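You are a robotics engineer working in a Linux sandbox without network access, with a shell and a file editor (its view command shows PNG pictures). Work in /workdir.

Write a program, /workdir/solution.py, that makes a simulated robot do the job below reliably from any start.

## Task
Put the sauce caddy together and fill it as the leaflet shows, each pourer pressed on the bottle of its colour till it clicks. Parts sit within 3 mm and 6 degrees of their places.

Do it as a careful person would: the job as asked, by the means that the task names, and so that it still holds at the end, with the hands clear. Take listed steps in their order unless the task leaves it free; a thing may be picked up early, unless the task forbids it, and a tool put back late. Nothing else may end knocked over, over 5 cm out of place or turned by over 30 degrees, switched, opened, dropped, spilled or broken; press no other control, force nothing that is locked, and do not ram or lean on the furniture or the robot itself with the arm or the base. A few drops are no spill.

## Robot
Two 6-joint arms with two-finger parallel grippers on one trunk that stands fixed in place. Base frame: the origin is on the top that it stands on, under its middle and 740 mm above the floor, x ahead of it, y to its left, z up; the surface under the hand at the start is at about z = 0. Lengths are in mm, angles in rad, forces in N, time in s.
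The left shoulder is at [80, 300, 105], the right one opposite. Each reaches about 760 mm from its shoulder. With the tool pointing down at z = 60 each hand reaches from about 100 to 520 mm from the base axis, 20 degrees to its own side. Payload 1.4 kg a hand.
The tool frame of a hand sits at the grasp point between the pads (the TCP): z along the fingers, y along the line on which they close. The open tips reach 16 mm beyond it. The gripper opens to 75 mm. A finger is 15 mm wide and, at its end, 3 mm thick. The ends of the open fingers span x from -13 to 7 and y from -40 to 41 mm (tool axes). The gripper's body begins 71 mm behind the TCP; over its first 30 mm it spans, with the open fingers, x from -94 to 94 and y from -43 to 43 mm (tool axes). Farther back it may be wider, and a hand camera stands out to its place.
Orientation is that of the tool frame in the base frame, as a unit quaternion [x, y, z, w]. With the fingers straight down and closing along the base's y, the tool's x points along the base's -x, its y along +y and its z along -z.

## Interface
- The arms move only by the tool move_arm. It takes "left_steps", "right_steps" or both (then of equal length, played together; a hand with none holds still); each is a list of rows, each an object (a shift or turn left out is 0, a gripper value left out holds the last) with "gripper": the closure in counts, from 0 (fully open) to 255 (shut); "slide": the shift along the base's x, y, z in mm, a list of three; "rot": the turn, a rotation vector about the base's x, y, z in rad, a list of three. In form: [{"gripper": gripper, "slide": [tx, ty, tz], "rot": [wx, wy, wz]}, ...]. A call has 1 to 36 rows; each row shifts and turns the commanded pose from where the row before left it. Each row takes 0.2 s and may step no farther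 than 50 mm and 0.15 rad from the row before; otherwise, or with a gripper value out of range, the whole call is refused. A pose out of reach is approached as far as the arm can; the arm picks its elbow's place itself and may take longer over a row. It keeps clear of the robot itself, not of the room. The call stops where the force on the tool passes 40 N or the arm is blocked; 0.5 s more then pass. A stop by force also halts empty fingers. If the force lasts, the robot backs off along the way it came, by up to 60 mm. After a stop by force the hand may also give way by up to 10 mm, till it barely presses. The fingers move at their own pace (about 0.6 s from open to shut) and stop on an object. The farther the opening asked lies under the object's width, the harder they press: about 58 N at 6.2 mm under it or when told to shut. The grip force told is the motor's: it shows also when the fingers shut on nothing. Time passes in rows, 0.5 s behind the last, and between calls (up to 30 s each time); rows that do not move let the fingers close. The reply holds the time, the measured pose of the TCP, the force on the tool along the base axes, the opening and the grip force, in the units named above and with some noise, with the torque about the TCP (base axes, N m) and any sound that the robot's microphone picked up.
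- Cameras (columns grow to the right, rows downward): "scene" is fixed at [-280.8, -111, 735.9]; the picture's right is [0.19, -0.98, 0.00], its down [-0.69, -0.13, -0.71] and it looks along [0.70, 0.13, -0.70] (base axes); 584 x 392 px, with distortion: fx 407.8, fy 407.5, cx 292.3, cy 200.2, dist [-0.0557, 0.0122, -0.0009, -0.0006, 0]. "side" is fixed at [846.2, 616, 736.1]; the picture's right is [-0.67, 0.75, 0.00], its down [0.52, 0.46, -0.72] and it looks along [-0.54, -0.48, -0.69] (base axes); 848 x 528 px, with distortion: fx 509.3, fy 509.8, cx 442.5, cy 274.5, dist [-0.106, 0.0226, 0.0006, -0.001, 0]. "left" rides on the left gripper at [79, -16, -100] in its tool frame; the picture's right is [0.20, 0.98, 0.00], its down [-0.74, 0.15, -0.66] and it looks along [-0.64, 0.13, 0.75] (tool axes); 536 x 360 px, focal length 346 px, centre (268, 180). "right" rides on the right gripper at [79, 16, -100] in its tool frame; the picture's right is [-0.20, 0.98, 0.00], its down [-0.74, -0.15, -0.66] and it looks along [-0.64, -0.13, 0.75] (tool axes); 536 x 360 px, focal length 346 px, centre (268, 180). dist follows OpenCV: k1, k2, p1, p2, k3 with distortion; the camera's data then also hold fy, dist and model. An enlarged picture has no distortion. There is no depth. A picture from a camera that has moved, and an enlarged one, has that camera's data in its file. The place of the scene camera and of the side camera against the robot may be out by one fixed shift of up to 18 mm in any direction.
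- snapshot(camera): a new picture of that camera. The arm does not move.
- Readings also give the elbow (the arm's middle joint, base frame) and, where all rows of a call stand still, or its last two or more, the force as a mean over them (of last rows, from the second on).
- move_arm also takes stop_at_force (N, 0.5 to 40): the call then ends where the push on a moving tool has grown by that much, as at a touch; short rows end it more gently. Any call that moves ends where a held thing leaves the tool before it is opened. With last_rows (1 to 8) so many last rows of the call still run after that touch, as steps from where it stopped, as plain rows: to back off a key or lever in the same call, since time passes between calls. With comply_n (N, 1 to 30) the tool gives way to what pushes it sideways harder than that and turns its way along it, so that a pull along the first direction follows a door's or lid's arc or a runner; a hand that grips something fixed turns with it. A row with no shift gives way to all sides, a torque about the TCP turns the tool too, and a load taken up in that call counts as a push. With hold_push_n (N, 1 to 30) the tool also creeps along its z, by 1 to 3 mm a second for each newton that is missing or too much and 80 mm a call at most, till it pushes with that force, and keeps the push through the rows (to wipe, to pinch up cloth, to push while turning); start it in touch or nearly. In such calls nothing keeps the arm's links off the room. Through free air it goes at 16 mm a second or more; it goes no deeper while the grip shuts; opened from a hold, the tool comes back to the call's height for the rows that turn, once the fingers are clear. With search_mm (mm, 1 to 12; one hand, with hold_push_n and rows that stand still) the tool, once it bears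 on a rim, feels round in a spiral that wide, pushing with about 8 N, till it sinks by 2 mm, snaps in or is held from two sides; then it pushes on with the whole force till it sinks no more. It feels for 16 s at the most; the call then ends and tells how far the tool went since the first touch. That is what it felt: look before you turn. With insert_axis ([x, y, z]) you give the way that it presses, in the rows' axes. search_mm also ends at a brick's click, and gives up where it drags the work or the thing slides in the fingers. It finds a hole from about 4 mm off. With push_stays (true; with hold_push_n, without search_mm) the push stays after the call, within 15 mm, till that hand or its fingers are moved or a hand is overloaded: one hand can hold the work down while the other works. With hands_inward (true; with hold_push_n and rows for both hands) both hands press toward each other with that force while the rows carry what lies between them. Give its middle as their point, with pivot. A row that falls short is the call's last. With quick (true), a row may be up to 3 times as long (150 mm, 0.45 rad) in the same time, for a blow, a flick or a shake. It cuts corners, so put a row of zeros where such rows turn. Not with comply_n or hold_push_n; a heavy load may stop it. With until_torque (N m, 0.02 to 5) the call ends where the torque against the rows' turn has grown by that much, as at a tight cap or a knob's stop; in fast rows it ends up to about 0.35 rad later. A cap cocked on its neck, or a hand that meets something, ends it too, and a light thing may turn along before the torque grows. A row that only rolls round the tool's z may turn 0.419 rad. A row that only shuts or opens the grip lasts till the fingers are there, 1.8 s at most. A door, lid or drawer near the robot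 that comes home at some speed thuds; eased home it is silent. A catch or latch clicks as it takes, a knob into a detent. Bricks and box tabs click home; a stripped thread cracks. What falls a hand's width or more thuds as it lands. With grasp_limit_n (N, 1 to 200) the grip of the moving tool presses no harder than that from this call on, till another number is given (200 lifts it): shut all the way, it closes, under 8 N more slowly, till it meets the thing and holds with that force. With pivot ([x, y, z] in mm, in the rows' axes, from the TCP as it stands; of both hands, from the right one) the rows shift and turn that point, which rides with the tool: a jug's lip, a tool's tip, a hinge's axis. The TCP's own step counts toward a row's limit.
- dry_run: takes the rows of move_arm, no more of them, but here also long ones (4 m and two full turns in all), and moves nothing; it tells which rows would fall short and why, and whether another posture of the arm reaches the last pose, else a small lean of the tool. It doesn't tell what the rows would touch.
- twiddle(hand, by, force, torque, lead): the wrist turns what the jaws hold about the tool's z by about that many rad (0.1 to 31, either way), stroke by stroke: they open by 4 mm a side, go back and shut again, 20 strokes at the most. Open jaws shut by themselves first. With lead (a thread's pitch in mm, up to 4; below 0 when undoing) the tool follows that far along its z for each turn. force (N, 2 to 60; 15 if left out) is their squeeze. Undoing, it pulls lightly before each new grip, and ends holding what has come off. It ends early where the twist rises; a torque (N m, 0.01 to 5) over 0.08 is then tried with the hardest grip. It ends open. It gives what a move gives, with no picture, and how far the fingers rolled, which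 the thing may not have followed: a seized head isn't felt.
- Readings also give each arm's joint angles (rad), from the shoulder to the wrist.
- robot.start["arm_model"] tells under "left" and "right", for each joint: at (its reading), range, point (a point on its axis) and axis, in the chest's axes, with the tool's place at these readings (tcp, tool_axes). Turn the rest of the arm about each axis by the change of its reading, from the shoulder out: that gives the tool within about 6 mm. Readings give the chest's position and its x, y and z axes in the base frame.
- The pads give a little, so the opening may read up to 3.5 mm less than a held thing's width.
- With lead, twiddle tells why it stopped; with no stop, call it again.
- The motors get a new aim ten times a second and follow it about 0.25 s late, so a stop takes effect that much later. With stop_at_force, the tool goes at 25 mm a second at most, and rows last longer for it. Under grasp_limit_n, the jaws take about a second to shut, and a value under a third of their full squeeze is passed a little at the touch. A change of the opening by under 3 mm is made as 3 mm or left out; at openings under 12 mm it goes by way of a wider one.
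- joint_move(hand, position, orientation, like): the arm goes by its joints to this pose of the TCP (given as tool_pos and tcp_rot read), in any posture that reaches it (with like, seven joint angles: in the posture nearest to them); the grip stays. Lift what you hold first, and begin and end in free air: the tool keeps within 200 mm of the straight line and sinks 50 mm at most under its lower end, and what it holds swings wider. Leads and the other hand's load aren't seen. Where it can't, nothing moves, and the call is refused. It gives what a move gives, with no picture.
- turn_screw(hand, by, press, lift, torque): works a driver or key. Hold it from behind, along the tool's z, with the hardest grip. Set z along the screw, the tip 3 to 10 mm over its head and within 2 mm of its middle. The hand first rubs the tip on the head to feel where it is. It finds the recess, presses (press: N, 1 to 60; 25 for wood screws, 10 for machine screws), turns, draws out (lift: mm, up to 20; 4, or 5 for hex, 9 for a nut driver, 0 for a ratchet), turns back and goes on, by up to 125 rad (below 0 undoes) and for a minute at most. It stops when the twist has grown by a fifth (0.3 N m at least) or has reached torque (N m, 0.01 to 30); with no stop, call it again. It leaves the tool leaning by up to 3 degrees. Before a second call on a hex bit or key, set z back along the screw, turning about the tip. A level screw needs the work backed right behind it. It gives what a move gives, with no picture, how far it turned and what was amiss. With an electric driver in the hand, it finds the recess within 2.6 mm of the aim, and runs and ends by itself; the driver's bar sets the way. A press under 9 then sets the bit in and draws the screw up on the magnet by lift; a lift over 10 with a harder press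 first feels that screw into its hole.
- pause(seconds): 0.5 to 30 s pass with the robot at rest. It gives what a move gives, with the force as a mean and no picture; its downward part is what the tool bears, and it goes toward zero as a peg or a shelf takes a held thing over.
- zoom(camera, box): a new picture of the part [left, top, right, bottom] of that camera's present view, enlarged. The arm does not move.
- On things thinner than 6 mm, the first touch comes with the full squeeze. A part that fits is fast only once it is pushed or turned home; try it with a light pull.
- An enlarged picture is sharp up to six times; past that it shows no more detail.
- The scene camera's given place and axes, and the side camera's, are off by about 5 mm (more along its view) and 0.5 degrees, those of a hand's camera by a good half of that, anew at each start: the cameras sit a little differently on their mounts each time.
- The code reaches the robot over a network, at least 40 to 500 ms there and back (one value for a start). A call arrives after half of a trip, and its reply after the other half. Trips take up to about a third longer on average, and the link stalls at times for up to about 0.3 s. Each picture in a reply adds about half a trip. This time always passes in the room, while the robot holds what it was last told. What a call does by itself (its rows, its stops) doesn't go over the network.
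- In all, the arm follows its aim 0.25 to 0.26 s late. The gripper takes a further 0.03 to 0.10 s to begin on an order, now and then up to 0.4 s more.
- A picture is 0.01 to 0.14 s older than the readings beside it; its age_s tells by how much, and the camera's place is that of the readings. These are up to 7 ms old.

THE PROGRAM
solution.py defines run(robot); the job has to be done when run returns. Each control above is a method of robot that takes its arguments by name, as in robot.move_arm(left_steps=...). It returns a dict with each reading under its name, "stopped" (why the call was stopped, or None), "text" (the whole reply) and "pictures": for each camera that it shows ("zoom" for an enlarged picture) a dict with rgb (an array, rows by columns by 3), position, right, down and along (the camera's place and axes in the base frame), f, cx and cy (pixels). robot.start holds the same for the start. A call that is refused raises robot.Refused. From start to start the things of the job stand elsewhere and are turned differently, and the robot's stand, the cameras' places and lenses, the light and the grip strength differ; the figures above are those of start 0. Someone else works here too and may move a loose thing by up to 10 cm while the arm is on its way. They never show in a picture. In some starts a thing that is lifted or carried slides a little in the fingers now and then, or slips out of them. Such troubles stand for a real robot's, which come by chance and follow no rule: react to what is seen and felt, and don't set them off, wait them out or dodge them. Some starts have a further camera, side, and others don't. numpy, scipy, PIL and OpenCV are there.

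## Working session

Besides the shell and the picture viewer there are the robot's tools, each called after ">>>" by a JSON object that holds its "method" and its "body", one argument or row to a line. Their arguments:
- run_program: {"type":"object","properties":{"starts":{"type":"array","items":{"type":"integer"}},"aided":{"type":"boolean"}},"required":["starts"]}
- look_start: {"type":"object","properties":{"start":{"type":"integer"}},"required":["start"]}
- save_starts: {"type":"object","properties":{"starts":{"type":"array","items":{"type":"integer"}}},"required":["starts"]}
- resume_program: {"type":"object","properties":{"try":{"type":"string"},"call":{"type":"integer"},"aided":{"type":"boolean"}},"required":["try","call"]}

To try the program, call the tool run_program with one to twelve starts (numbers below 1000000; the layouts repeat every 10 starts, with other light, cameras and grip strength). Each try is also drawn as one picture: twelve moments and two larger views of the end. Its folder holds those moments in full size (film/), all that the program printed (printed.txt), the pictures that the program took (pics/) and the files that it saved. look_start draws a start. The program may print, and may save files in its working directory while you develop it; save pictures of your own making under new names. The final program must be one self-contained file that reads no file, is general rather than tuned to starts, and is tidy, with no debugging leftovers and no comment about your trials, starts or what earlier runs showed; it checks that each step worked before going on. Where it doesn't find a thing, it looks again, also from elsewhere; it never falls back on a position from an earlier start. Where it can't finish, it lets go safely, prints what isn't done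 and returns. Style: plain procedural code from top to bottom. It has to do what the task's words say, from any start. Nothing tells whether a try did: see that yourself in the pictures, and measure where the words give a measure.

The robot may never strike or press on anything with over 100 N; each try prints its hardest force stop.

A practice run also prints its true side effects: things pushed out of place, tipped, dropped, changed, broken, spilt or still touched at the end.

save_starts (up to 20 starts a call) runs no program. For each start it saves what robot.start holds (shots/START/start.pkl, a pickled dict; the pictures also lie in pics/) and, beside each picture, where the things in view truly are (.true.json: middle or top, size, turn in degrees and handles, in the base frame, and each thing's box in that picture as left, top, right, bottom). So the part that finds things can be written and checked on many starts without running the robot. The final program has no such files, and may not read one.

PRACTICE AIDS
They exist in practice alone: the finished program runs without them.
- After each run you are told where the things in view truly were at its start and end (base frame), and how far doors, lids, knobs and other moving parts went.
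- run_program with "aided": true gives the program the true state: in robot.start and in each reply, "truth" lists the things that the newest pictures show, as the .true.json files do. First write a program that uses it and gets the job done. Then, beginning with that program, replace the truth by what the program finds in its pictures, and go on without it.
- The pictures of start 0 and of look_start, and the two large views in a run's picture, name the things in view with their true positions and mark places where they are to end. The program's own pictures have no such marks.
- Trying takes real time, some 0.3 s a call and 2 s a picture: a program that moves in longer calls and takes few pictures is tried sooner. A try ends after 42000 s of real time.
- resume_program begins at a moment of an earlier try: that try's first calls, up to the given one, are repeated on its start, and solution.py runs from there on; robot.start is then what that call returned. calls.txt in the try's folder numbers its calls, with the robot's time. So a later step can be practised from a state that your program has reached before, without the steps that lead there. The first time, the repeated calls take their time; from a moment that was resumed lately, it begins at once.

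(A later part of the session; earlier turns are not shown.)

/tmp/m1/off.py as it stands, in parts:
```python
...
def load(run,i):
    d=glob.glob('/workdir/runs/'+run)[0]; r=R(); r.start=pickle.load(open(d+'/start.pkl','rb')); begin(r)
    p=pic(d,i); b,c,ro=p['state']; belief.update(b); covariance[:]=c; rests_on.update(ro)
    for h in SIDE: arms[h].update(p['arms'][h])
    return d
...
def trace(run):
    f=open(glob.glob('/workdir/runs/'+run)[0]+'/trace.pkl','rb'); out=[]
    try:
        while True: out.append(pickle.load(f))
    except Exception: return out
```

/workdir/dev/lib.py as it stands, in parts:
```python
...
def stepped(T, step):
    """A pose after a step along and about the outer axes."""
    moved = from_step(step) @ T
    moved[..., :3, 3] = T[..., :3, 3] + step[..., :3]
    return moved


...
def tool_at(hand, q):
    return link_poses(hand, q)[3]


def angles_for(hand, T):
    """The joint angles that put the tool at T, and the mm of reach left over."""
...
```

```bash
cd /workdir; sed -n 330,583p src/e_vision.py; cat src/dbg.py
```

```text
        for name, picture, pose, information in sightings:
            slope, miss = sensitivity(picture, name), to_step(inv(seen_from(picture, name)) @ pose)
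            noise = FIT_FLOOR + slope[:, slack] * first_doubts[slack] ** 2 @ slope[:, slack].T
            weight = information @ np.linalg.inv(np.eye(6) + noise @ information)
            weighted = slope[:, free].T @ weight / (1 + miss @ weight @ miss / limit)
            total, pull = total + weighted @ slope[:, free], pull + weighted @ miss
        step = np.zeros(len(covariance))
        step[free] = np.linalg.solve(total, pull)
        for key in belief:
            belief[key] = nudged(belief[key], step[SPAN[key]])
    covariance[:] = np.diag(first_doubts ** 2)
    covariance[np.ix_(free, free)] = 2 * np.linalg.inv(total)


def close_ups(names):
    """Pictures of these things by each fixed camera that has a view of the first."""
    points = np.vstack([apply(pose_of(name), MODELS[name]["skin"]) for name in names])
    middle = (points.min(0) + points.max(0)) / 2
    cameras = [c for c in rig["fixed"] if visible_outline(names[0], planned_picture(c, rig["shots"][c]))]
    pictures = [take_picture(camera, middle, length(points - middle).max()) for camera in cameras]
    return [picture for picture in pictures if picture]


def candidates(name, pictures):
    """The upright poses, on the table or the caddy's floor, at which the pictures best show a thing."""
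    model, parts = MODELS[name], {part: inv(pose_of(name)) @ pose_of(part) for part in [name] + carried_by(name)}
    small, size = "profile" in model, length(model["skin"][:, :2]).max()
    turns = np.arange(1 if small else 8) * np.pi / 4
    in_caddy = small & (abs(apply(inv(pose_of("caddy")), TABLE)) < (93, 64, 50)).all(1)
    floors = TABLE + np.outer(in_caddy, (0, 0, 6))
    spots = floors + model["paint"].mean(0) * (0, 0, 1)
    cameras, hits = [inv(camera_pose(picture)) for picture in pictures], 0
    for picture, camera in zip(pictures, cameras):
        pixels = project(picture, apply(camera, spots))
        hits = hits + tint(picture, pixels, model["colour"]) * in_frame(picture, pixels)
    solids = STAND + solids_of([other for other in rests_on if other not in parts])
    free = np.min([distance(spots, solid) for solid in solids], 0) > 13
    chosen = chance.permutation(np.flatnonzero(free & ((hits > 0.3) | (model["colour"] == "white"))))
    if name in rig["last seen"]:
        chosen = chosen[np.argsort(length(spots[chosen] - rig["last seen"][name][:3, 3]))]
    chosen = chosen[:16000 // len(turns) // len(parts)]
    if not len(chosen):
        return []
    floors, spots, sights = floors[chosen], spots[chosen], []
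    for picture, camera in zip(pictures, cameras):
        eye = inv(camera)[:3, 3]
        behind = eye + (spots - eye) * (eye[2] - floors[:, 2:] - 2) / (eye[2] - spots[:, 2:])
        sights.append(in_sight(picture, behind if small and name not in rig["last seen"] else spots, parts))
    sights = np.array(sights)

    def score(places, index):
        total, poses = np.zeros(len(places)), shift(*places[:, :3].T) @ rot(Z, places[:, 3])
        for picture, camera, shown in zip(pictures, cameras, sights[:, index]):
            if shown.any():
                for part, pose in parts.items():
                    total[shown] += likeness(part, picture, camera @ poses[shown] @ pose)
        return total / len(parts) - 0.08 * sights[:, index].sum(0)

    index = np.repeat(np.arange(len(spots)), len(turns))
    places = np.c_[floors[index], np.tile(turns, len(spots))]
    scores, found = score(places, index), []
    while len(found) < 8 and scores.max() > 0.03:
        k = scores.argmax()
        best = places[k]
        for scale in (0.1,) if small else (0.3, 0.12, 0.05):
            tries = best + scale * chance.normal(size=(100, 4)) * (size, size, 0, 0 if small else 1.2)
            marks = score(tries, np.full(len(tries), index[k]))
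            best = tries[marks.argmax()]
        found.append((marks.max(), shift(*best[:3]) @ rot(Z, best[3])))
        scores[(length(places[:, :2] - places[k, :2]) < max(size, 35)) & (places[:, 3] == places[k, 3])] = 0
    return [pose for _, pose in sorted(found, key=lambda entry: -entry[0])]


def traces(name, pictures, low, high, step):
    """A grid of points, and how much of a thing's colour the pictures show at each that no known thing explains."""
    colour, axes = MODELS[name]["colour"], [np.arange(a, b, step) for a, b in zip(low, high)]
    points, tints = grid(*axes), []
    for picture in pictures:
        pixels = project(picture, apply(inv(camera_pose(picture)), points))
        shown, values = in_frame(picture, pixels), np.zeros(len(points), "f4")
        values[shown] = tint(picture, pixels[shown], colour)
        tints.append(1.25 * values / (values + 0.25) - 0.4)
    hits = np.argsort(-sum(tints))[:15000]
    total, count, alike = 0, 1.5, solids_of([other for other in rests_on if MODELS[other]["colour"] == colour])
    for picture, values in zip(pictures, tints):
        eye = camera_pose(picture)[:3, 3]
        weights = in_sight(picture, points[hits]) * (1.0 if picture["camera"] in SIDE else 0.6)
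        explained = np.any([shadowed(2 * points[hits] - eye, eye, solid) for solid in alike], 0)
        total, count = total + weights * np.minimum(values[hits], ~explained), count + weights
    field = np.full(len(points), -0.2)
    field[hits] = total / count
    return points, field.reshape([len(axis) for axis in axes])


def likeliest_spot(name, pictures):
    """Where in the room the pictures show most of a lost thing's colour, not far from where it was last seen."""
    size = length(np.ptp(shell(name), axis=0))
    step = 7 if size < 60 else 9
    points, field = traces(name, pictures, TABLE.min(0) + 5, TABLE.max(0) + (0, 0, 130), step)
    amounts = uniform_filter(np.maximum(field, 0) ** 2, int(size / step / 2) + 1, mode="constant").ravel()
    return points[(amounts / (1 + (length(points[:, :2] - rig["last seen"][name][:2, 3]) / 200) ** 2)).argmax()]


def tumbled(name, pictures):
    """The poses in which a thing that may have fallen best matches the colours and edges of the pictures."""
    spot, centring = likeliest_spot(name, pictures), shift(*-shell(name).mean(0))
    size = length(apply(centring, shell(name))).max()
    low, step = np.maximum(spot - 1.5 * size - 10, (-np.inf, -np.inf, 0)), max(2.5, size / 16)
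    points, field = traces(name, pictures, low, spot + 1.5 * size + 10, step)
    near = points[length(points - spot) < size][::20]
    details = [in_sight(picture, near).mean() * min(2, picture["f"] / length(camera_pose(picture)[:3, 3] - spot))
               for picture in pictures]
    views = [pictures[k] for k in np.argsort(details)[-5:]]

    def score(poses, by_edges):
        cells = (apply(poses @ centring, shell(name)) - low) / step
        marks = map_coordinates(field, cells.reshape(-1, 3).T, order=1, cval=-0.3).reshape(len(poses), -1).mean(1)
        for view in views if by_edges else []:
            marks += contour_likeness(name, view, inv(camera_pose(view)) @ poses @ centring) / len(views)
        return marks

    weights = np.maximum(field.ravel(), 0) ** 2 + 1e-9
    poses = shift(*chance.choice(points, 3000, p=weights / weights.sum()).T)
    poses[:, :3, :3] = Rotation.from_quat(chance.normal(size=(len(poses), 4))).as_matrix()
    scores = score(poses, False)
    for kept, count, scale in ((300, 10, 0.25), (150, 20, 0.15), (50, 40, 0.1), (25, 40, 0.05), (25, 30, 0.03)):
        poses = poses[np.argsort(-scores)[:kept]]
        if kept == 50:
            poses = np.concatenate([poses, poses @ rot(X, np.pi)])
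        steps = scale * chance.normal(size=(len(poses), count, 6)) * np.repeat((size / 2, 1), 3)
        steps[:, 0] = 0
        tries = poses[:, None] @ from_step(steps.reshape(-1, 6)).reshape(-1, count, 4, 4)
        marks = score(tries.reshape(-1, 4, 4), scale < 0.2).reshape(-1, count)
        poses, scores = tries[np.arange(len(tries)), marks.argmax(1)], marks.max(1)
    found = []
    for pose in poses[np.argsort(-scores)]:
        if all(lean(inv(other) @ pose) > 0.3 or length((other - pose)[:3, 3]) > size / 4 for other in found):
            found.append(pose)
    return np.array(found[:5]) @ centring


def on_table(mm, degrees=0.0, pose=np.eye(4)):
    """Sigmas for a thing that slides and turns on a level top, in its own axes."""
    return (sigmas((mm, mm, 0.1), (0.05, 0.05, degrees)).reshape(2, 3) ** 2 @ pose[:3, :3] ** 2).ravel() ** 0.5


def rack():
    for board, place in IN_HOLDER.items():
        put(board, "holder", place, sigmas((2, 0.5, 0.2), (1, 0.1, 0.4)))


def what_is_under(name, pose):
    """The caddy or the holder if a part at this pose is over it, else None."""
    middle = apply(pose, shell(name)).mean(0)
    for carrier in ("caddy", "holder") if name in PLACES else ():
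        if (abs(apply(inv(pose_of(carrier)), middle[None])[0, :2]) < MODELS[carrier]["skin"].max(0)[:2]).all():
            return carrier
    return None


def guesses(name, pictures):
    """Where a lost thing may be, the likeliest first: what it rests on, its pose, and the sigmas."""
    last = rig["last seen"].get(name)
    if name in PLACES and last is not None:
        seats = [PLACES[name]] + ([("holder", IN_HOLDER[name])] if name in BOARDS else [])
        for carrier, place in seats:
            if length((pose_of(carrier) @ place - last)[:2, 3]) < 80:
                yield carrier, pose_of(carrier) @ place, sigmas((1.5, 1.5 if name in SMALL else 0.7, 0.3), 0.3)
        for pose in tumbled(name, pictures):
            yield what_is_under(name, pose), pose, sigmas(3, 6)
    for pose in [] if name in BOARDS else candidates(name, pictures)[:8 if last is None else 4]:
        if name == "caddy" and last is not None and np.cos(heading(pose) - heading(last)) < 0:
            pose = pose @ rot(Z, np.pi)
        yield "caddy" if pose[2, 3] > 3 else None, pose, on_table(6, 0 if name in SMALL else 6)


def search(name, pictures, least):
    """Find a lost thing: the guess is kept whose outline fits best, if more than the least share of it does."""
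    before = remember()
    best = (least, before)
    for carrier, pose, sigma in guesses(name, pictures):
        put(name, carrier, inv(pose_of(carrier)) @ pose, sigma)
        parts = [name] + carried_by(name)
        views = [picture for picture in pictures if visible_outline(name, picture)]
        views += close_ups(parts) if len(views) < 5 else []
        share = confirm(name, views)
        if share:
            shares = [share] + [confirm(part, views) for part in parts[1:]]
            share = np.mean([share for share in shares if share is not None])
            best = (share + 0.02, remember()) if share > best[0] else best
        say('guess', name, carrier, 'lean %.0f' % np.degrees(lean(pose_of(name))), pose_of(name)[:3, 3], share)
        recall(before)
        if best[0] > FITS_WELL - 0.03:
            break
    recall(best[1])
    return not is_lost(name)


def place_leaflet(guess, pictures):
    """Fit the leaflet's outline from a guess, and learn nothing else from it."""
    before = remember()
    put("leaflet", None, guess, on_table(15, 2))
    confirm("leaflet", pictures)
    pose = pose_of("leaflet")
    recall(before)
    put("leaflet", None, pose, on_table(0))


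def find_leaflet(pictures):
    """Find the leaflet, which faces the work, by its coloured drawings on white paper."""
    drawings, paper, round_it = MODELS["leaflet"]["marks"]
    looks = []
    for picture in pictures:
        pixels = grid(*map(np.arange, picture["size"]))
        tone = tones(picture["rgb"]) - picture["grey"]
        warm = np.clip((tone[..., 0] - tone[..., 1] - 0.1) / 0.2, 0, 1).T
        looks.append((picture, warm, tint(picture, pixels, "white").reshape(warm.shape)))

    def score(places):
        total = 0
        for picture, warm, white in looks:
            poses = inv(camera_pose(picture)) @ shift(places[:, 0], places[:, 1], 0) @ rot(Z, places[:, 2])
            for points, image in ((drawings, warm), (paper, 0.7 * white - warm), (round_it, -0.3 * white - 0.5 * warm)):
                pixels = project(picture, apply(poses, points))
                column, row = cell_of(picture, pixels)
                total = total + (image[column, row] * in_frame(picture, pixels)).mean(1)
        return total / len(looks)

    places = grid(np.arange(200, 900, 20), np.arange(-520, 600, 20), np.arange(-0.9, 0.91, 0.12))
    places[:, 2] += np.arctan2(places[:, 1], places[:, 0] - 330) - np.pi / 2
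    places = places[length(places[:, :2] - (300, 0)) > 250]
    for scale in (1.0, 0.5, 0.2):
        scores = np.concatenate([score(part) for part in np.array_split(places, 10)])
        leaders = places[np.argsort(-scores)[:30]]
        places = np.repeat(leaders, 40, 0) + scale * chance.normal(size=(1200, 3)) * (10, 10, 0.05)
    if scores.max() < 0.25:
        return False
    place_leaflet(shift(*leaders[0, :2], 0) @ rot(Z, leaders[0, 2]), pictures)
    return True


def label_side(pictures):
    """Above 0 if the pictures show the caddy's red label on its -y side, below 0 if on the other."""
    vote = 0.0
    for picture in pictures:
        for s in (-1, 1):
            spots = apply(pose_of("caddy"), grid(np.linspace(-50, 50, 21), [65 * s], (16, 19, 27, 30)))
            pixels = project(picture, apply(inv(camera_pose(picture)), spots[in_sight(picture, spots)]))
            facing = inv(seen_from(picture, "caddy"))[:3, 3] - (0, 64 * s, 23)
            if len(pixels) > 20 and s * facing[1] > 0.15 * length(facing):
                vote -= s * np.mean(tint(picture, pixels, "red") - 0.5 * tint(picture, pixels, "bamboo"))
    return vote




# ---- DEBUG HOOKS
import pickle, time, traceback, sys, os
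cv2.setNumThreads(1)
np.set_printoptions(precision=1, suppress=True, linewidth=200)
_log = open('dbg.txt', 'w', buffering=1); _pics = []; _truth = {'now': [], 'all': {}}; _gap = {}
_T = {'red bottle': 'soy bottle', 'blue bottle': 'vinegar bottle', 'yellow bottle': 'oil bottle', 'holder': 'divider holder', 'first divider': 'divider', 'second divider': 'divider'}
def say(*a): print('%4.0f' % rig.get('reply', {}).get('time', 0), *a, file=_log)
def _mid(name, P): return apply(P, np.array([[0, 0, {'leaflet': 133, 'holder': 8.5, 'pepper shaker': 39}.get(name, MODELS[name].get('skin', np.zeros((1, 3)))[:, 2].max() / 2 + (0.75 if 'bottle' in name else 0))]]))[0]
def true_pose(name):
    c = [t for t in _truth['now'] if t['name'] == _T.get(name, name)]
    if not c or is_lost(name): return None
    P = pose_of(name); mid = _mid(name, P)
    t = min(c, key=lambda t: length(np.array(t['centre']) - mid))
    if 'divider' in name and len(c) == 1 and length(mid - t['centre']) > 35: return None
    return t, mid - t['centre'], (np.degrees(heading(P)) - t['yaw'] + 180) % 360 - 180
def relative(tag, name, carrier, place):
    ideal = _mid(name, pose_of(carrier) @ place); hand = rests_on[name] if rests_on[name] in SIDE else None
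    b = _mid(name, pose_of(name)) - ideal; r, c = true_pose(name), true_pose(carrier or 'caddy')
    say(tag, name, 'bel', b, 'lean %.1f' % np.degrees(lean(pose_of(name))), *(['true', b - r[1] + c[1], 'tilt', r[0]['tilt'], c[0]['tilt']] if r and c else []),
        *(['F', arms[hand]['force']] if hand else []), *(['bot', c[1] - true_pose('caddy')[1]] if 'pourer' in name and carrier and c and true_pose('caddy') else []))
def report(names=None):
    for n in names or rests_on:
        r = true_pose(n)
        if r: say('   truth', n, 'err', r[1], '' if 'profile' in MODELS[n] else 'yaw %.1f' % r[2], 'tilt', r[0]['tilt'])
def score():
    o = []; c = true_pose('caddy')
    if not c: return
    C = shift(*c[0]['centre'][:2], 0) @ rot(Z, heading(pose_of('caddy')) - np.radians(c[2]))
    for n in PLACES:
        r = true_pose(n)
        if r: o.append('%s %.1f' % (n[:3], length(_mid(n, C @ inv(pose_of('caddy')) @ final_pose(n)) - r[0]['centre'])) + ('/%d' % r[0]['tilt'] if r[0]['tilt'] else ''))
    say('SCORE', ' '.join(o))
_take = take_picture
def take_picture(camera, point=None, radius=None):
    p = _take(camera, point, radius)
    if p:
        p['id'] = len(_pics); _pics.append(0)
        pickle.dump(dict(p, rgb=cv2.imencode('.jpg', p['rgb'][:, :, ::-1], [1, 97, cv2.IMWRITE_JPEG_SAMPLING_FACTOR, 0x111111])[1], state=(belief, covariance.astype('f4'), rests_on), clicked=rig['clicked'], call=_calls[0], truth=_truth['now']), open('p%03d.pkl' % p['id'], 'wb'))
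    return p
_calls = [0]; _trace = open('trace.pkl', 'wb')
def restore(robot, run, i):
    d = '/workdir/runs/' + run
    class R: start = pickle.load(open(d + '/start.pkl', 'rb'))
    begin(R); rig.update(robot=robot, unknown=[]); p = pickle.load(open(d + '/p%03d.pkl' % i, 'rb'))
    b, c, ro = p['state']; belief.update(b); covariance[:] = c; rests_on.update(ro); rig['clicked'] = p['clicked']
    for h in SIDE: arms[h].update(p['arms'][h])
    pickle.dump(R.start, open('start.pkl', 'wb')); _truth['now'] = p['truth']; _gap['on'] = True
_fit = fit_outline; _last = {}
def fit_outline(name, picture, points, directions, spread):
    r = _fit(name, picture, points, directions, spread); e = seen_from(picture, name)
    miss = to_step(inv(e) @ r[0]); W = r[1] @ np.linalg.inv(np.eye(6) + spread @ r[1]); step = spread @ W @ miss
    _last.update(s=r[2], d=miss @ W @ miss, n=len(points), step=step * [1, 1, 1, 57.3, 57.3, 57.3], sig=np.sqrt(np.diag(spread))[:3], px=project(picture, apply(e @ from_step(step), points)), px0=project(picture, apply(e, points)))
    return r
_obs = observe; _marks = open('marks.pkl', 'wb')
def observe(name, picture):
    r = _obs(name, picture)
    if r is not None:
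        say('  obs', picture['id'], picture['camera'], name, 'OK' if r > FITS else 'NO', 'sup %.2f d2 %.0f n %d' % (_last['s'], _last['d'], _last['n']), 'step', _last['step'], 'sig', _last['sig'])
        pickle.dump((picture['id'], name, r > FITS, _last['px'].astype('f4'), _last['px0'].astype('f2')), _marks); _marks.flush()
    return r
_note = note
def note(reply):
    _note(reply)
    if _gap.get('on'):
        for n in rests_on:
            r = n != 'leaflet' and true_pose(n)
            if r:
                if n in _gap and length(r[1] - _gap[n]) > 5 and not any(f.name == 'drag' for f in traceback.extract_stack()): say('JUMP', n, _gap[n] - r[1], 'on', rests_on[n], 'at', r[0]['centre'], 'tilt', r[0]['tilt'])
                _gap[n] = r[1]
    if reply.get('stopped'): say('STOPPED', reply['stopped'].replace('the force on the tool changed by as much as was asked; the commanded pose now lies on the row\'s line, as far along as the tool got','touch'))
    for k in reply:
        if not any(w in k for w in ('left_', 'right_', 'time', 'text', 'pictures', 'stopped', 'truth', 'joints allow', 'chest', 'arm_model')): say('KEY', k, reply[k])
def _wrap(n):
    f = globals()[n]
    def g(*a, **k):
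        t = time.process_time(); say('>', n, *[x for x in a if isinstance(x, str)]); r = f(*a, **k)
        say('<', n, r if isinstance(r, (bool, float, str, np.floating)) or r is None else '', 'cpu %.1f' % (time.process_time() - t))
        if n in ('search', 'drag') : report([x for x in a if isinstance(x, str) and x in rests_on][:2])
        if n == 'survey': pickle.dump((belief, covariance, rests_on, arms), open('survey.pkl', 'wb')); say('CALLS', _calls[0]); _gap['on'] = True
        return r
    globals()[n] = g
for _n in 'find_leaflet search calibrate survey travel view_of pick_up set_down lead_in drag put_aside put_down press_on still_there lose choose_caddy_pose choose_holder_pose recover inspect'.split():
    if _n in globals(): _wrap(_n)
_S = int(os.getcwd().split('start')[-1]) if 'start' in os.getcwd() else -1
class _Robot:
    def __init__(s, r):
        s.r = r; s.start = dict(r.start); s.Refused = r.Refused
        if _S in globals().get('NO_SIDE', ()): s.start['pictures'] = {k: v for k, v in r.start['pictures'].items() if k != 'side'}
    def __getattr__(s, n):
        def f(**k):
            reply = getattr(s.r, n)(**k); _calls[0] += 1
            if 'truth' in reply: _truth['now'] = reply['truth']
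            if n == 'move_arm':
                pickle.dump((_calls[0], [f.name for f in traceback.extract_stack()[-6:-1]], k, {a: b for a, b in reply.items() if a not in ('pictures', 'text')}), _trace); _trace.flush()
            return reply
        return f
_run = run
def run(robot):
    _truth['now'] = robot.start.get('truth', []); robot = _Robot(robot)
    pickle.dump({k: v for k, v in robot.start.items()}, open('start.pkl', 'wb'))
    try: _run(robot)
    except Exception: say(traceback.format_exc()); print(traceback.format_exc()[-90:])
    if _truth['now']: robot.snapshot(camera='scene'); score()
    report(); say('cpu %.0f' % time.process_time())
    for h in SIDE: say(h, *['%s %s' % (e, np.degrees(belief[h, e]).round(2).tolist()) for e in JOINT_ERRORS], 'eye', to_step(belief[h, 'eye']) * [1, 1, 1, 57, 57, 57])
    for k in ('stand', 'scene', 'side'): say(k, to_step(belief[k]) * [1, 1, 1, 57, 57, 57])
    pickle.dump((belief, covariance, rests_on, rig['eyes']), open('end.pkl', 'wb'))
```

```bash
cd /workdir/dev; cat off.py | head -70; cat t60.py; cat show.py; python3 show.py 029_start135 306 307 308 309
```

```text
# offline replay helpers
import pickle,glob,re,cv2,numpy as np,lib
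from lib import *
np.set_printoptions(precision=2,suppress=True,linewidth=200)
TN={'red bottle': 'soy bottle', 'blue bottle': 'vinegar bottle', 'yellow bottle': 'oil bottle', 'holder': 'divider holder', 'first divider': 'divider', 'second divider': 'divider'}
class R: pass
def pic(d,i):
    p=pickle.load(open(d+'/p%03d.pkl'%i,'rb')); p['rgb']=np.ascontiguousarray(cv2.imdecode(p['rgb'],1)[:,:,::-1]); return p
def load(run,i):
    d=glob.glob('/workdir/runs/'+run)[0]; r=R(); r.start=pickle.load(open(d+'/start.pkl','rb')); begin(r)
    p=pic(d,i); b,c,ro=p['state']; belief.update(b); covariance[:]=c; rests_on.update(ro)
    for h in SIDE: arms[h].update(p['arms'][h])
    return d
def truth(s,name):
    for f in glob.glob('/workdir/shots/%d/pics/*.true.json'%(s%10))+glob.glob('/workdir/shots/%d/pics/*.true.json'%(s%10+10)):
        import json; j=json.load(open(f)); j=j if isinstance(j,list) else j.get('things',j)
        for t in j:
            if t['name']==TN.get(name,name): return np.array(t['centre'],float)
def survey_pics(run):
    d=glob.glob('/workdir/runs/'+run)[0]; t=open(d+'/dbg.txt').read()
    n=int(re.search(r'try (\d+) ',t[t.index('> search red bottle'):]).group(1)); f=int(re.search(r'obs (\d+) ',t[t.index('> calibrate'):]).group(1))
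    load(run,n); forget('red bottle'); return [pic(d,i) for i in range(f-2*len(rig['fixed']),n)]
def truth_all(s):
    import json; out=[]
    for f in glob.glob('/workdir/shots/%d/pics/*.true.json'%(s%10))+glob.glob('/workdir/shots/%d/pics/*.true.json'%(s%10+10)):
        j=json.load(open(f)); out+=j if isinstance(j,list) else j.get('things',j)
    return {t['name']:t for t in out}
def world(s):
    r=R(); r.start=pickle.load(open('/workdir/shots/%d/start.pkl'%s,'rb')); begin(r); rig['unknown']=[]; T=truth_all(s)
    for h in SIDE:
        for e in JOINT_ERRORS: belief[h,e]=np.zeros(6)
        arms[h].update(posture_of(h,PARKED[h],0))
    for n in ['leaflet','caddy','holder']+SMALL:
        t=T[TN.get(n,n)]; P=shift(*t['centre'][:2],0)@rot(Z,np.radians(t['yaw'])); put(n,None,P,on_table(1))
    for b,p in IN_HOLDER.items(): put(b,'holder',p,on_table(1))
def ps(P): return '(%.0f,%.0f,%.0f)'%(P[0,3],P[1,3],np.degrees(heading(P)))
def trace(run):
    f=open(glob.glob('/workdir/runs/'+run)[0]+'/trace.pkl','rb'); out=[]
    try:
        while True: out.append(pickle.load(f))
    except Exception: return out
from off import *
import sys
for run,i in (('029_start131',214),('028_start111',None)):
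    if i is None:
        import re
        t=open('/workdir/runs/'+run+'/dbg.txt').read(); i=int(re.findall(r'obs (\d+) right toothpick',t[:t.index('seated toothpick')])[-1])
    load(run,i); T=pose_of('right'); C=inv(pose_of('caddy'))
    print(run,i,'tool in caddy',(C@T)[:3].round(2).tolist())
    for w in (43,48,54):
      for up in (0,10,20,30,45):
        b=hand_balls('right',w); P=apply(shift(0,0,up)@T,b[:,:3]); o=[]
        for n in ('handle board','pepper shaker','caddy','yellow bottle','yellow pourer'):
            g=np.min([distance(P,s) for s in solids_of([n])],0)-b[:,3]; k=g.argmin(); o.append('%s %.1f'%(n[:8],g[k])+(' ball %s at %s'%(b[k].round(0),apply(C,P[k][None])[0].round(0)) if n[0]=='h' else ''))
        print(w,up,' | '.join(o))
# show.py run ids... : pictures with the fitted outlines
import sys,pickle,cv2,numpy as np,glob
d=glob.glob('/workdir/runs/'+sys.argv[1])[0]; M=[]
f=open(d+'/marks.pkl','rb')
try:
    while True: M.append(pickle.load(f))
except Exception: pass
ims=[]; a=sys.argv[2:]; W=int(a.pop(0)[1:]) if a[0][0]=='w' else 536; bare=a[0]=='bare' and a.pop(0)
for i in map(int,a):
    p=pickle.load(open(d+'/p%03d.pkl'%i,'rb')); im=cv2.imdecode(p['rgb'],1); im=np.clip(255*(im/255.)**.75,0,255).astype('u1'); k=W/im.shape[1]
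    im=cv2.resize(im,None,fx=k,fy=k,interpolation=cv2.INTER_AREA if k<1 else cv2.INTER_CUBIC)
    for n,m in ({m[1]:m for m in M if m[0]==i} if not bare else {}).items():
        for u,v in ((m[3]+.5)*k).astype(int):
            if 0<=u<im.shape[1] and 0<=v<im.shape[0]: im[v,u]=(0,255,0) if m[2] else (255,0,255)
    cv2.putText(im,'%d %s'%(i,p['camera']),(3,14),0,.5,(0,255,255)); c=np.zeros((int(W*.675),W,3),'u1'); c[:im.shape[0]]=im[:len(c),:W]; ims.append(c)
n=max(1,min(len(ims),1620//W))
while len(ims)%n: ims.append(ims[0]*0)
cv2.imwrite('/workdir/m.png',np.vstack([np.hstack(ims[i:i+n]) for i in range(0,len(ims),n)]))
```

View /workdir/m.png

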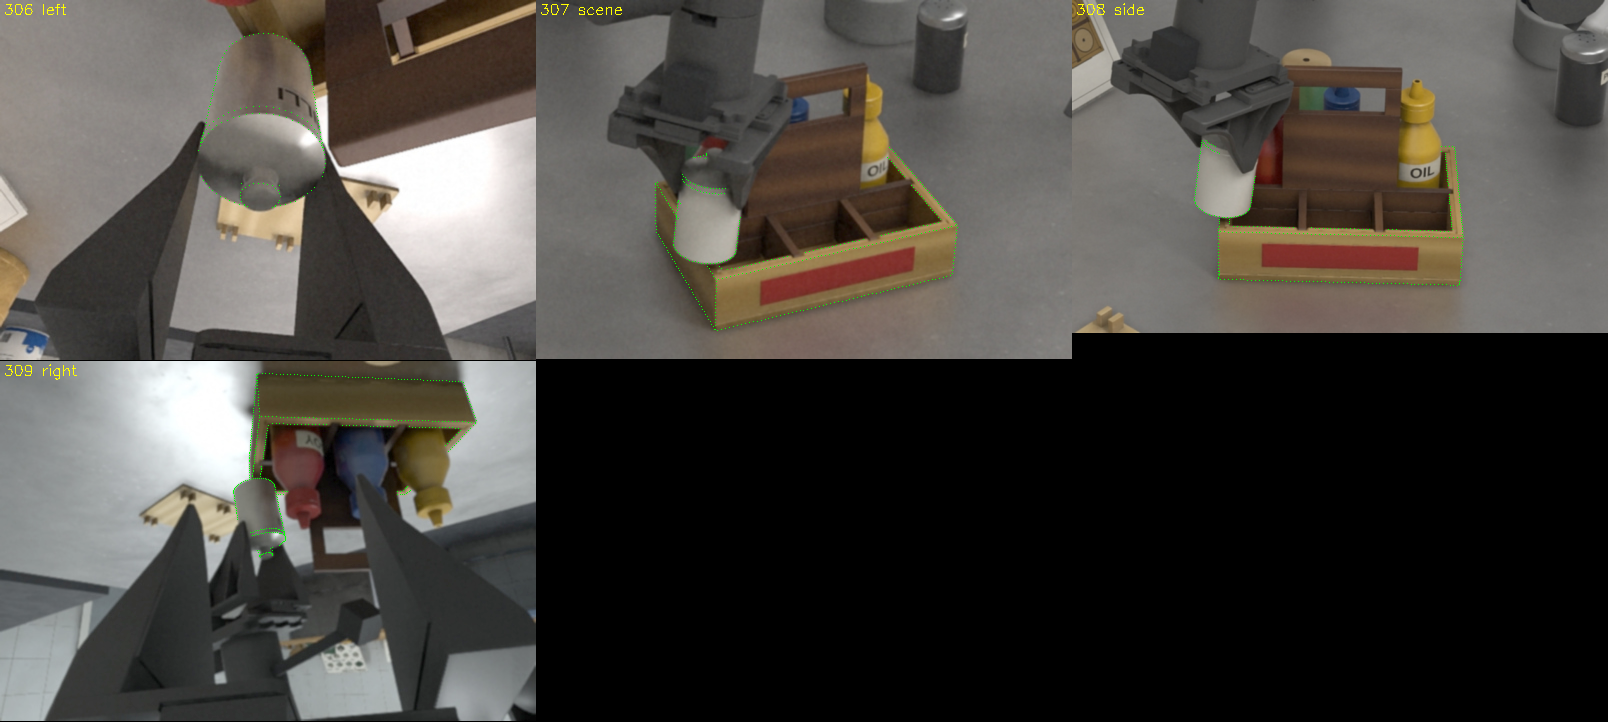

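```bash
cd /workdir/dev; cat t58.py; grep -n 'chilli' ../runs/029_start135/dbg.txt | grep -v obs | head -70 | cut -c1-190
```

```text
from off import *
import sys
run,a,b=sys.argv[1],float(sys.argv[2]),float(sys.argv[3]); h=sys.argv[4]
np.set_printoptions(precision=1)
for c,st,k,r in trace(run):
    if a<=r['time']<=b:
        rows=k.get(h+'_steps')
        print(c,'%.1f'%r['time'],st[-3] if st[-3]!='slide_to' else st[-4],len(rows or []),np.sum([x.get('slide',[0,0,0]) for x in rows or [{}]],0),57.3*np.sum([x.get('rot',[0,0,0]) for x in rows or [{}]],0),'pos',r[h+'_tool_pos'],'q',np.degrees(np.delete(r[h+'_joint angles'],2)),'F',r[h+'_force'],(r['stopped'] or '')[:20],r.get('heard',''))
279: 169 > search chilli pot
288: 169 guess chilli pot None lean 0 [232.9  40.9   0. ] 0.774460923150001
290: 169    truth chilli pot err [-2.1 -0.1  0. ]  tilt 0
649: 673 > still_there chilli pot
1349:1258 plan chilli pot left cost 0.9 tilt 10
1350:1258 > pick_up chilli pot left
1356:1280 gripped chilli pot width 43.6 force 33.3
1358:1282 > lead_in chilli pot caddy
1369:1300 lined chilli pot bel [12.1 -8.4 44.5] lean 3.5 true [14.2 -8.6 45.1] tilt 4 0 F [-5.9  3.8 -4.7]
1371:1301 lowered chilli pot bel [10.4 -7.2 39.8] lean 2.7 true [10.2 -6.6 40.1] tilt 3 0 F [-3.   2.  -3.2]
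1383:1316 lined chilli pot bel [ 25.9 -15.5  45.4] lean 6.5 true [ 25.2 -15.6  45.1] tilt 7 0 F [-7.1  3.1 -4.6]
1385:1318 lowered chilli pot bel [ 15.9 -10.1  41.1] lean 4.4 true [14.2 -8.6 42.1] tilt 4 0 F [-3.8  2.9 -3.2]
1393:1329 lined chilli pot bel [ 23.  -14.3  43.8] lean 6.0 true [ 23.2 -13.6  43.2] tilt 6 0 F [-3.5  2.4 -3.5]
1395:1330 lowered chilli pot bel [ 21.7 -13.9  40.7] lean 5.5 true [ 20.2 -11.6  41.2] tilt 5 0 F [-3.4  2.9 -2.8]
1403:1342 lined chilli pot bel [ 29.5 -16.3  43.8] lean 7.2 true [ 29.2 -16.6  43.2] tilt 7 0 F [ 4.7 -3.7 -1.3]
1405:1343 lowered chilli pot bel [ 22.5 -12.4  40.1] lean 5.5 true [ 20.2 -11.6  41.2] tilt 5 0 F [-3.5  3.5 -3.2]
1417:1357 lined chilli pot bel [ 25.6 -17.5  44.5] lean 6.6 true [ 26.2 -16.6  44.2] tilt 7 0 F [ 3.3 -1.8 -0.2]
1419:1358 lowered chilli pot bel [ 18.9 -13.5  40.5] lean 5.2 true [ 18.2 -11.6  40.2] tilt 5 0 F [-4.8  1.9 -2.2]
1427:1369 lined chilli pot bel [ 30.2 -18.8  42.9] lean 7.1 true [ 30.2 -18.6  42.2] tilt 7 0 F [ 4.8 -3.3  0.8]
1429:1371 lowered chilli pot bel [ 26.3 -16.3  41.4] lean 6.4 true [ 24.2 -15.6  41.2] tilt 6 0 F [-3.5  2.2 -4. ]
1437:1382 lined chilli pot bel [ 23.5 -12.8  43. ] lean 5.8 true [ 23.2 -13.6  43.2] tilt 6 0 F [-4.3  2.9 -3.8]
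1439:1384 lowered chilli pot bel [ 17.6 -10.5  40.1] lean 5.0 true [17.2 -9.6 41.2] tilt 5 0 F [-4.3  2.9 -2.9]
1450:1397 lined chilli pot bel [ 20.4 -15.3  42.5] lean 5.4 true [ 21.2 -14.6  42.2] tilt 6 0 F [-0.6  1.1 -1.9]
1452:1398 lowered chilli pot bel [ 19.8 -14.4  40.6] lean 5.1 true [ 19.2 -13.6  41.2] tilt 5 0 F [-4.   2.1 -3.3]
1459:1409 lined chilli pot bel [ 33.  -17.3  44.2] lean 7.6 true [ 32.2 -17.6  45.2] tilt 8 0 F [-5.9  3.7 -4.9]
1461:1411 lowered chilli pot bel [ 26.4 -14.1  39.8] lean 5.9 true [ 24.2 -12.6  41.2] tilt 6 0 F [-5.8  3.8 -3.4]
1468:1422 lined chilli pot bel [ 16.4 -10.3  42.1] lean 4.6 true [15.2 -8.6 42.2] tilt 4 0 F [ 4.8 -1.4  0.6]
1470:1423 lowered chilli pot bel [14.7 -9.3 39.4] lean 4.3 true [14.2 -7.6 40.2] tilt 4 0 F [-2.7  1.9 -2.3]
1481:1437 lined chilli pot bel [ 31.1 -20.2  45. ] lean 7.6 true [ 31.2 -19.6  45.2] tilt 8 0 F [-3.8  2.2 -4.5]
1483:1438 lowered chilli pot bel [ 21.  -14.1  39.5] lean 5.1 true [ 20.2 -12.6  40.2] tilt 5 0 F [-4.3  2.9 -1.7]
1490:1450 lined chilli pot bel [21.3 -9.6 44.2] lean 5.2 true [ 20.2 -10.6  45.2] tilt 5 0 F [-5.6  3.3 -3.1]
1492:1452 lowered chilli pot bel [ 21.5 -10.1  41.3] lean 5.1 true [19.2 -9.6 42.2] tilt 5 0 F [-4.   2.2 -2.5]
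1493:1453 SETBACK the chilli pot does not go in
1530:1456 > lead_in chilli pot caddy
1538:1476 lined chilli pot bel [-0.1  0.5 46.7] lean 0.7 true [-0.8  1.4 47.2] tilt 1 0 F [-4.   1.9 -2. ]
1540:1477 lowered chilli pot bel [-2.9  1.9 38.3] lean 1.3 true [-3.8  2.4 39.2] tilt 1 0 F [-1.8  1.  -2. ]
1553:1493 lined chilli pot bel [ 1.  -0.9 45.8] lean 0.2 true [ 0.2  0.3 45.2] tilt 0 0 F [ 2.7 -2.   0.6]
1555:1495 lowered chilli pot bel [-2.4  1.7 37.1] lean 0.7 true [-3.8  2.3 37.2] tilt 1 0 F [ 0.7 -0.4 -1. ]
1564:1504 lined chilli pot bel [-0.  -1.  45.6] lean 0.2 true [-1.8 -0.6 45.2] tilt 0 0 F [ 5.3 -2.6 -0.1]
1566:1505 lowered chilli pot bel [-4.3  1.1 39.6] lean 1.5 true [-5.8  1.4 40.2] tilt 2 0 F [-3.1  0.7 -2.8]
1575:1515 lined chilli pot bel [ 0.5  1.  46. ] lean 0.3 true [-0.8  0.4 46.2] tilt 0 0 F [-3.8  1.7 -3.6]
1577:1517 lowered chilli pot bel [-3.   3.  39.8] lean 1.1 true [-5.8  3.4 40.2] tilt 2 0 F [-2.3  2.4 -2.2]
1590:1526 lined chilli pot bel [-1.5  0.1 45.5] lean 0.3 true [-1.8  1.4 45.2] tilt 1 0 F [ 3.  -0.8  0.1]
1592:1527 lowered chilli pot bel [-7.4  2.9 40.3] lean 0.9 true [-8.8  5.4 41.2] tilt 1 0 F [-2.7  2.5 -1.4]
1601:1538 lined chilli pot bel [ 1.2 -0.9 45. ] lean 0.2 true [ 0.2 -1.7 45.2] tilt 0 0 F [-1.3  0.3 -2.3]
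1603:1539 lowered chilli pot bel [-2.4  1.8 38. ] lean 1.4 true [-4.8  1.3 38.2] tilt 1 0 F [-2.3  0.6 -1.9]
1612:1550 lined chilli pot bel [-2.3  3.1 45.7] lean 0.6 true [-4.8  4.3 45.2] tilt 1 0 F [ 3.8 -1.8  0.4]
1614:1552 lowered chilli pot bel [-5.4  5.  39.8] lean 1.0 true [-7.8  6.3 40.2] tilt 2 0 F [-1.9  1.9 -2.8]
1626:1565 lined chilli pot bel [-3.4 -1.1 45.4] lean 0.7 true [-4.8  0.4 45.2] tilt 1 0 F [-0.9  1.7 -1.8]
1627:1568 lowered chilli pot bel [-3.9  0.3  3.3] lean 1.0 true [-5.8  1.4  3.2] tilt 1 0 F [ 3.1 -1.7 -0.5]
1629:1568 > set_down chilli pot caddy
1639:1582 seated chilli pot bel [-0.4 -0.3  1.1] lean 0.2 true [-0.8  1.4  1.2] tilt 0 0 F [-0.8  0.  -0.8]
1652:1586 placed chilli pot bel [-0.4  1.5 -0. ] lean 0.2 true [-0.8  2.4  0.2] tilt 0 0
1654:1586 plan chilli pot left cost 1.5 tilt 10
1655:1586 > pick_up chilli pot left
1663:1606 gripped chilli pot width 43.9 force 32.8
1665:1607 > set_down chilli pot caddy
1670:1614 seated chilli pot bel [ 0.4 -0.5  0.7] lean 0.1 true [-0.8 -0.6  0.2] tilt 0 0 F [ 4.1 -3.1  2.1]
1676:1617 placed chilli pot bel [ 0.3 -0.6 -0. ] lean 0.2 true [-0.8 -0.6  0.2] tilt 0 0
1960:1844    truth chilli pot err [-1.3 -0.5  0. ]  tilt 0
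```

```bash
cd /workdir/dev; cat > t62.py <<'E'
from off import *
import sys
run,a,b=sys.argv[1],float(sys.argv[2]),float(sys.argv[3]); h=sys.argv[4]
np.set_printoptions(precision=1)
d=glob.glob('/workdir/runs/'+run)[0]; st=pickle.load(open(d+'/start.pkl','rb'))
def rd(r):
    T=tool_at(h,np.delete(r[h+'_joint angles'],2)); T[:3,3]=r[h+'_tool_pos']; return T
cmd=rd(st)
for c,s,k,r in trace(run):
    rows=k.get(h+'_steps') or []
    for x in rows: cmd=stepped(cmd,np.r_[x.get('slide',[0,0,0]),x.get('rot',[0,0,0])])
    if r['stopped'] and rows: cmd=rd(r)
    if a<=r['time']<=b and rows:
        print(c,'%.1f'%r['time'],s[-3] if s[-3]!='slide_to' else s[-4],len(rows),'cmdq',np.degrees(angles_for(h,cmd)[0]),'q',np.degrees(np.delete(r[h+'_joint angles'],2)),'F',r[h+'_force'],r[h+'_wrist_torque'],(r['stopped'] or '')[:20],[ (a,b) for a,b in r.items() if 'allow' in a or 'reach' in a])
E
python3 t62.py 029_start135 1282 1320 left | cut -c1-260;  python3 t62.py 029_start135 1456 1496 left | cut -c1-260; tail -6 ../runs/029_start135/dbg.txt
```

```text
861 1290.0 travel 34 cmdq [31.8 42.1 46.  79.7 96.4 38.4] q [32.1 41.4 47.  79.3 97.2 38.5] F [-1.8, 1.3, -2.1] [0.0, -0.02, -0.03]  [("left joints allow a turn about the tool's z of", [2.793, -1.396])]
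865 1294.0 line_up 5 cmdq [31.6 50.  33.8 88.2 93.4 38.3] q [32.  49.6 34.5 82.1 94.3 38.7] F [-4.9, 2.9, -5.2] [-0.26, -0.48, 0.0]  [("left joints allow a turn about the tool's z of", [0.0, -1.396])]
866 1295.2 settle 1 cmdq [31.6 50.  33.8 88.4 93.4 38.3] q [32.  49.2 35.4 82.3 94.1 38.7] F [4.7, -3.1, -1.0] [-0.21, -0.35, -0.02]  [("left joints allow a turn about the tool's z of", [0.0, -1.396])]
867 1296.3 settle 1 cmdq [31.6 50.  33.9 88.7 93.4 38.3] q [31.9 49.  35.9 82.3 94.  38.7] F [3.9, -2.7, -1.5] [-0.21, -0.4, 0.0]  [("left joints allow a turn about the tool's z of", [0.0, -1.396])]
868 1297.5 settle 1 cmdq [31.6 50.  33.8 89.  93.4 38.3] q [31.9 48.5 36.8 82.5 94.  38.6] F [2.6, -2.2, -1.5] [-0.18, -0.35, 0.01]  [("left joints allow a turn about the tool's z of", [0.0, -1.396])]
869 1298.7 settle 1 cmdq [31.6 50.1 33.7 89.4 93.4 38.3] q [31.9 48.6 36.5 82.5 93.9 38.6] F [2.1, -2.2, -0.8] [-0.23, -0.39, 0.02]  [("left joints allow a turn about the tool's z of", [0.0, -1.396])]
870 1299.8 settle 1 cmdq [31.6 50.1 33.6 89.7 93.4 38.3] q [32.  48.1 37.4 82.6 94.1 38.7] F [-5.9, 3.8, -4.7] [-0.3, -0.4, -0.01]  [("left joints allow a turn about the tool's z of", [0.0, -1.396])]
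871 1301.3 lead_in 9 cmdq [31.9 48.3 38.2 82.5 93.8 38.6] q [31.9 48.1 38.6 82.2 93.8 38.7] F [-3.0, 2.0, -3.2] [-0.07, -0.02, -0.03] stopped in row 3 (le [("left joints allow a turn about the tool's z of", [2.793, -1.396])]
872 1302.6 lead_in 2 cmdq [31.9 49.6 34.1 85.3 93.8 38.6] q [31.9 49.5 34.3 81.9 93.8 38.7] F [-4.9, 3.0, -4.1] [-0.2, -0.27, 0.0]  [("left joints allow a turn about the tool's z of", [0.175, -1.396])]
879 1310.6 line_up 1 cmdq [31.7 49.9 34.  85.7 93.4 38.5] q [31.9 49.9 33.8 81.8 93.8 38.7] F [-5.4, 1.7, -3.7] [-0.22, -0.34, 0.0]  [("left joints allow a turn about the tool's z of", [0.175, -1.396])]
880 1311.7 settle 1 cmdq [31.7 49.9 34.  86.  93.4 38.5] q [31.9 50.  33.8 81.8 93.7 38.7] F [-5.4, 2.7, -4.8] [-0.25, -0.43, -0.06]  [("left joints allow a turn about the tool's z of", [0.175, -1.396])]
881 1312.8 settle 1 cmdq [31.7 49.9 34.  86.2 93.4 38.5] q [31.8 49.6 34.9 82.1 93.8 38.7] F [2.8, -2.4, -0.9] [-0.22, -0.29, 0.01]  [("left joints allow a turn about the tool's z of", [0.175, -1.396])]
882 1314.0 settle 1 cmdq [31.7 50.  33.9 86.6 93.3 38.4] q [31.8 50.  33.6 81.8 93.8 38.7] F [-4.5, 2.4, -3.6] [-0.29, -0.46, -0.03]  [("left joints allow a turn about the tool's z of", [0.175, -1.396])]
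883 1315.1 settle 1 cmdq [31.7 49.9 34.  86.8 93.3 38.4] q [31.8 49.5 34.9 82.1 93.7 38.6] F [5.6, -2.7, -0.4] [-0.17, -0.34, 0.02]  [("left joints allow a turn about the tool's z of", [0.0, -1.396])]
884 1316.3 settle 1 cmdq [31.7 50.  33.9 87.1 93.3 38.4] q [31.7 49.9 33.9 81.9 93.6 38.4] F [-7.1, 3.1, -4.6] [-0.21, -0.45, -0.02]  [("left joints allow a turn about the tool's z of", [0.0, -1.396])]
885 1317.8 lead_in 9 cmdq [31.7 48.3 37.9 81.7 93.5 38.4] q [31.7 48.  38.4 81.4 93.5 38.4] F [-3.8, 2.9, -3.2] [-0.06, -0.02, 0.04] stopped in row 3 (le [("left joints allow a turn about the tool's z of", [2.793, -1.396])]
886 1319.1 lead_in 2 cmdq [31.7 49.2 34.9 83.7 93.5 38.4] q [31.7 49.3 35.1 81.9 93.5 38.4] F [-5.7, 2.5, -3.9] [-0.16, -0.21, 0.01]  [("left joints allow a turn about the tool's z of", [0.349, -1.396])]
1028 1471.0 travel 23 cmdq [28.7 39.2 51.6 85.8 94.8 95.4] q [28.6 38.5 52.7 84.2 94.3 95.3] F [-3.0, 2.0, -2.8] [-0.09, -0.11, -0.04]  [("left joints allow a turn about the tool's z of", [0.175, -0.349])]
1032 1474.5 line_up 3 cmdq [29.9 38.8 53.9 84.7 95.3 96.5] q [29.7 38.7 54.5 84.1 94.8 96.1] F [1.4, 0.9, -0.9] [-0.04, 0.01, -0.03]  [("left joints allow a turn about the tool's z of", [0.349, -0.349])]
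1033 1475.5 settle 1 cmdq [29.9 38.9 53.5 84.7 95.4 96.6] q [29.7 38.9 53.5 84.3 94.8 96.2] F [-4.0, 1.9, -2.0] [-0.04, -0.12, 0.0]  [("left joints allow a turn about the tool's z of", [0.349, -0.349])]
1034 1477.2 lead_in 9 cmdq [29.7 38.7 55.8 83.1 94.8 96.2] q [29.7 38.6 55.9 83.  94.8 96.2] F [-1.8, 1.0, -2.0] [-0.02, 0.0, 0.0] stopped in row 3 (le [("left joints allow a turn about the tool's z of", [0.524, -0.349])]
1035 1478.8 lead_in 3 cmdq [29.7 39.3 52.4 85.9 94.8 96.2] q [29.6 39.1 52.7 84.3 94.8 96.2] F [2.9, -1.4, -1.4] [-0.08, -0.1, -0.02]  [("left joints allow a turn about the tool's z of", [0.175, -0.349])]
1042 1487.6 line_up 1 cmdq [29.8 39.3 53.  85.5 95.  96.3] q [29.7 38.9 53.8 84.2 94.8 96.2] F [-0.9, 0.2, -1.1] [-0.04, -0.04, 0.0]  [("left joints allow a turn about the tool's z of", [0.175, -0.349])]
1043 1488.7 settle 1 cmdq [29.9 39.2 52.9 85.5 95.3 96.5] q [29.9 38.6 54.2 84.2 95.3 96.7] F [-1.5, 1.7, -2.1] [-0.05, -0.07, 0.01]  [("left joints allow a turn about the tool's z of", [0.349, -0.349])]
1044 1489.8 settle 1 cmdq [30.  39.4 52.5 85.6 95.3 96.5] q [30.  38.7 53.9 84.2 95.3 96.7] F [-5.7, 3.1, -3.2] [-0.03, -0.08, 0.04]  [("left joints allow a turn about the tool's z of", [0.175, -0.349])]
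1045 1490.9 settle 1 cmdq [30.  39.5 52.3 85.7 95.4 96.4] q [29.9 38.9 53.5 84.2 95.3 96.7] F [-2.3, 1.7, -2.3] [-0.06, -0.07, 0.02]  [("left joints allow a turn about the tool's z of", [0.175, -0.349])]
1046 1492.1 settle 1 cmdq [30.  39.5 52.3 85.9 95.4 96.3] q [29.9 38.9 53.4 84.2 95.3 96.7] F [-2.0, 1.1, -2.2] [-0.03, -0.08, 0.04]  [("left joints allow a turn about the tool's z of", [0.175, -0.349])]
1047 1493.3 settle 1 cmdq [30.1 39.6 52.2 86.1 95.4 96.3] q [30.1 39.2 53.2 84.3 95.4 96.5] F [2.7, -2.0, 0.6] [-0.03, -0.1, -0.02]  [("left joints allow a turn about the tool's z of", [0.175, -0.349])]
1048 1495.0 lead_in 9 cmdq [30.  38.3 56.7 82.3 95.5 96.5] q [30.1 38.3 56.5 82.5 95.5 96.6] F [0.7, -0.4, -1.0] [0.01, -0.01, -0.01] stopped in row 4 (le [("left joints allow a turn about the tool's z of", [0.349, -0.349])]
1844 cpu 172
1844 left offset [-2.36, 0.26, -0.7, 4.15, -1.59, -1.27] sag [0.0, 0.04, 0.07, 0.52, 1.34, -0.02] backlash [-0.04, 0.37, -0.0, 0.02, 0.06, -0.01] slack [-0.03, -0.01, -0.01, -0.01, 0.03, -0.01] eye [ 3.8 -2.6  1.8 -0.3 -0.3  0.3]
1844 right offset [2.07, 1.03, -1.24, -1.56, 0.14, -1.35] sag [0.0, 0.03, 0.11, 0.22, 1.01, -0.02] backlash [-0.09, 0.0, -0.0, 0.05, 0.11, -0.01] slack [-0.02, -0.01, -0.01, -0.0, 0.02, -0.0] eye [-3.2  0.6 -2.4  0.   0.1  0. ]
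1844 stand [ 2.4  4.4 -2.  -0.1 -0.9 -2.3]
1844 scene [ 1.3 10.  14.8 -0.4 -0.3 -0.1]
1844 side [ 4.3 10.3  2.6 -0.1  0.2 -0.1]
```

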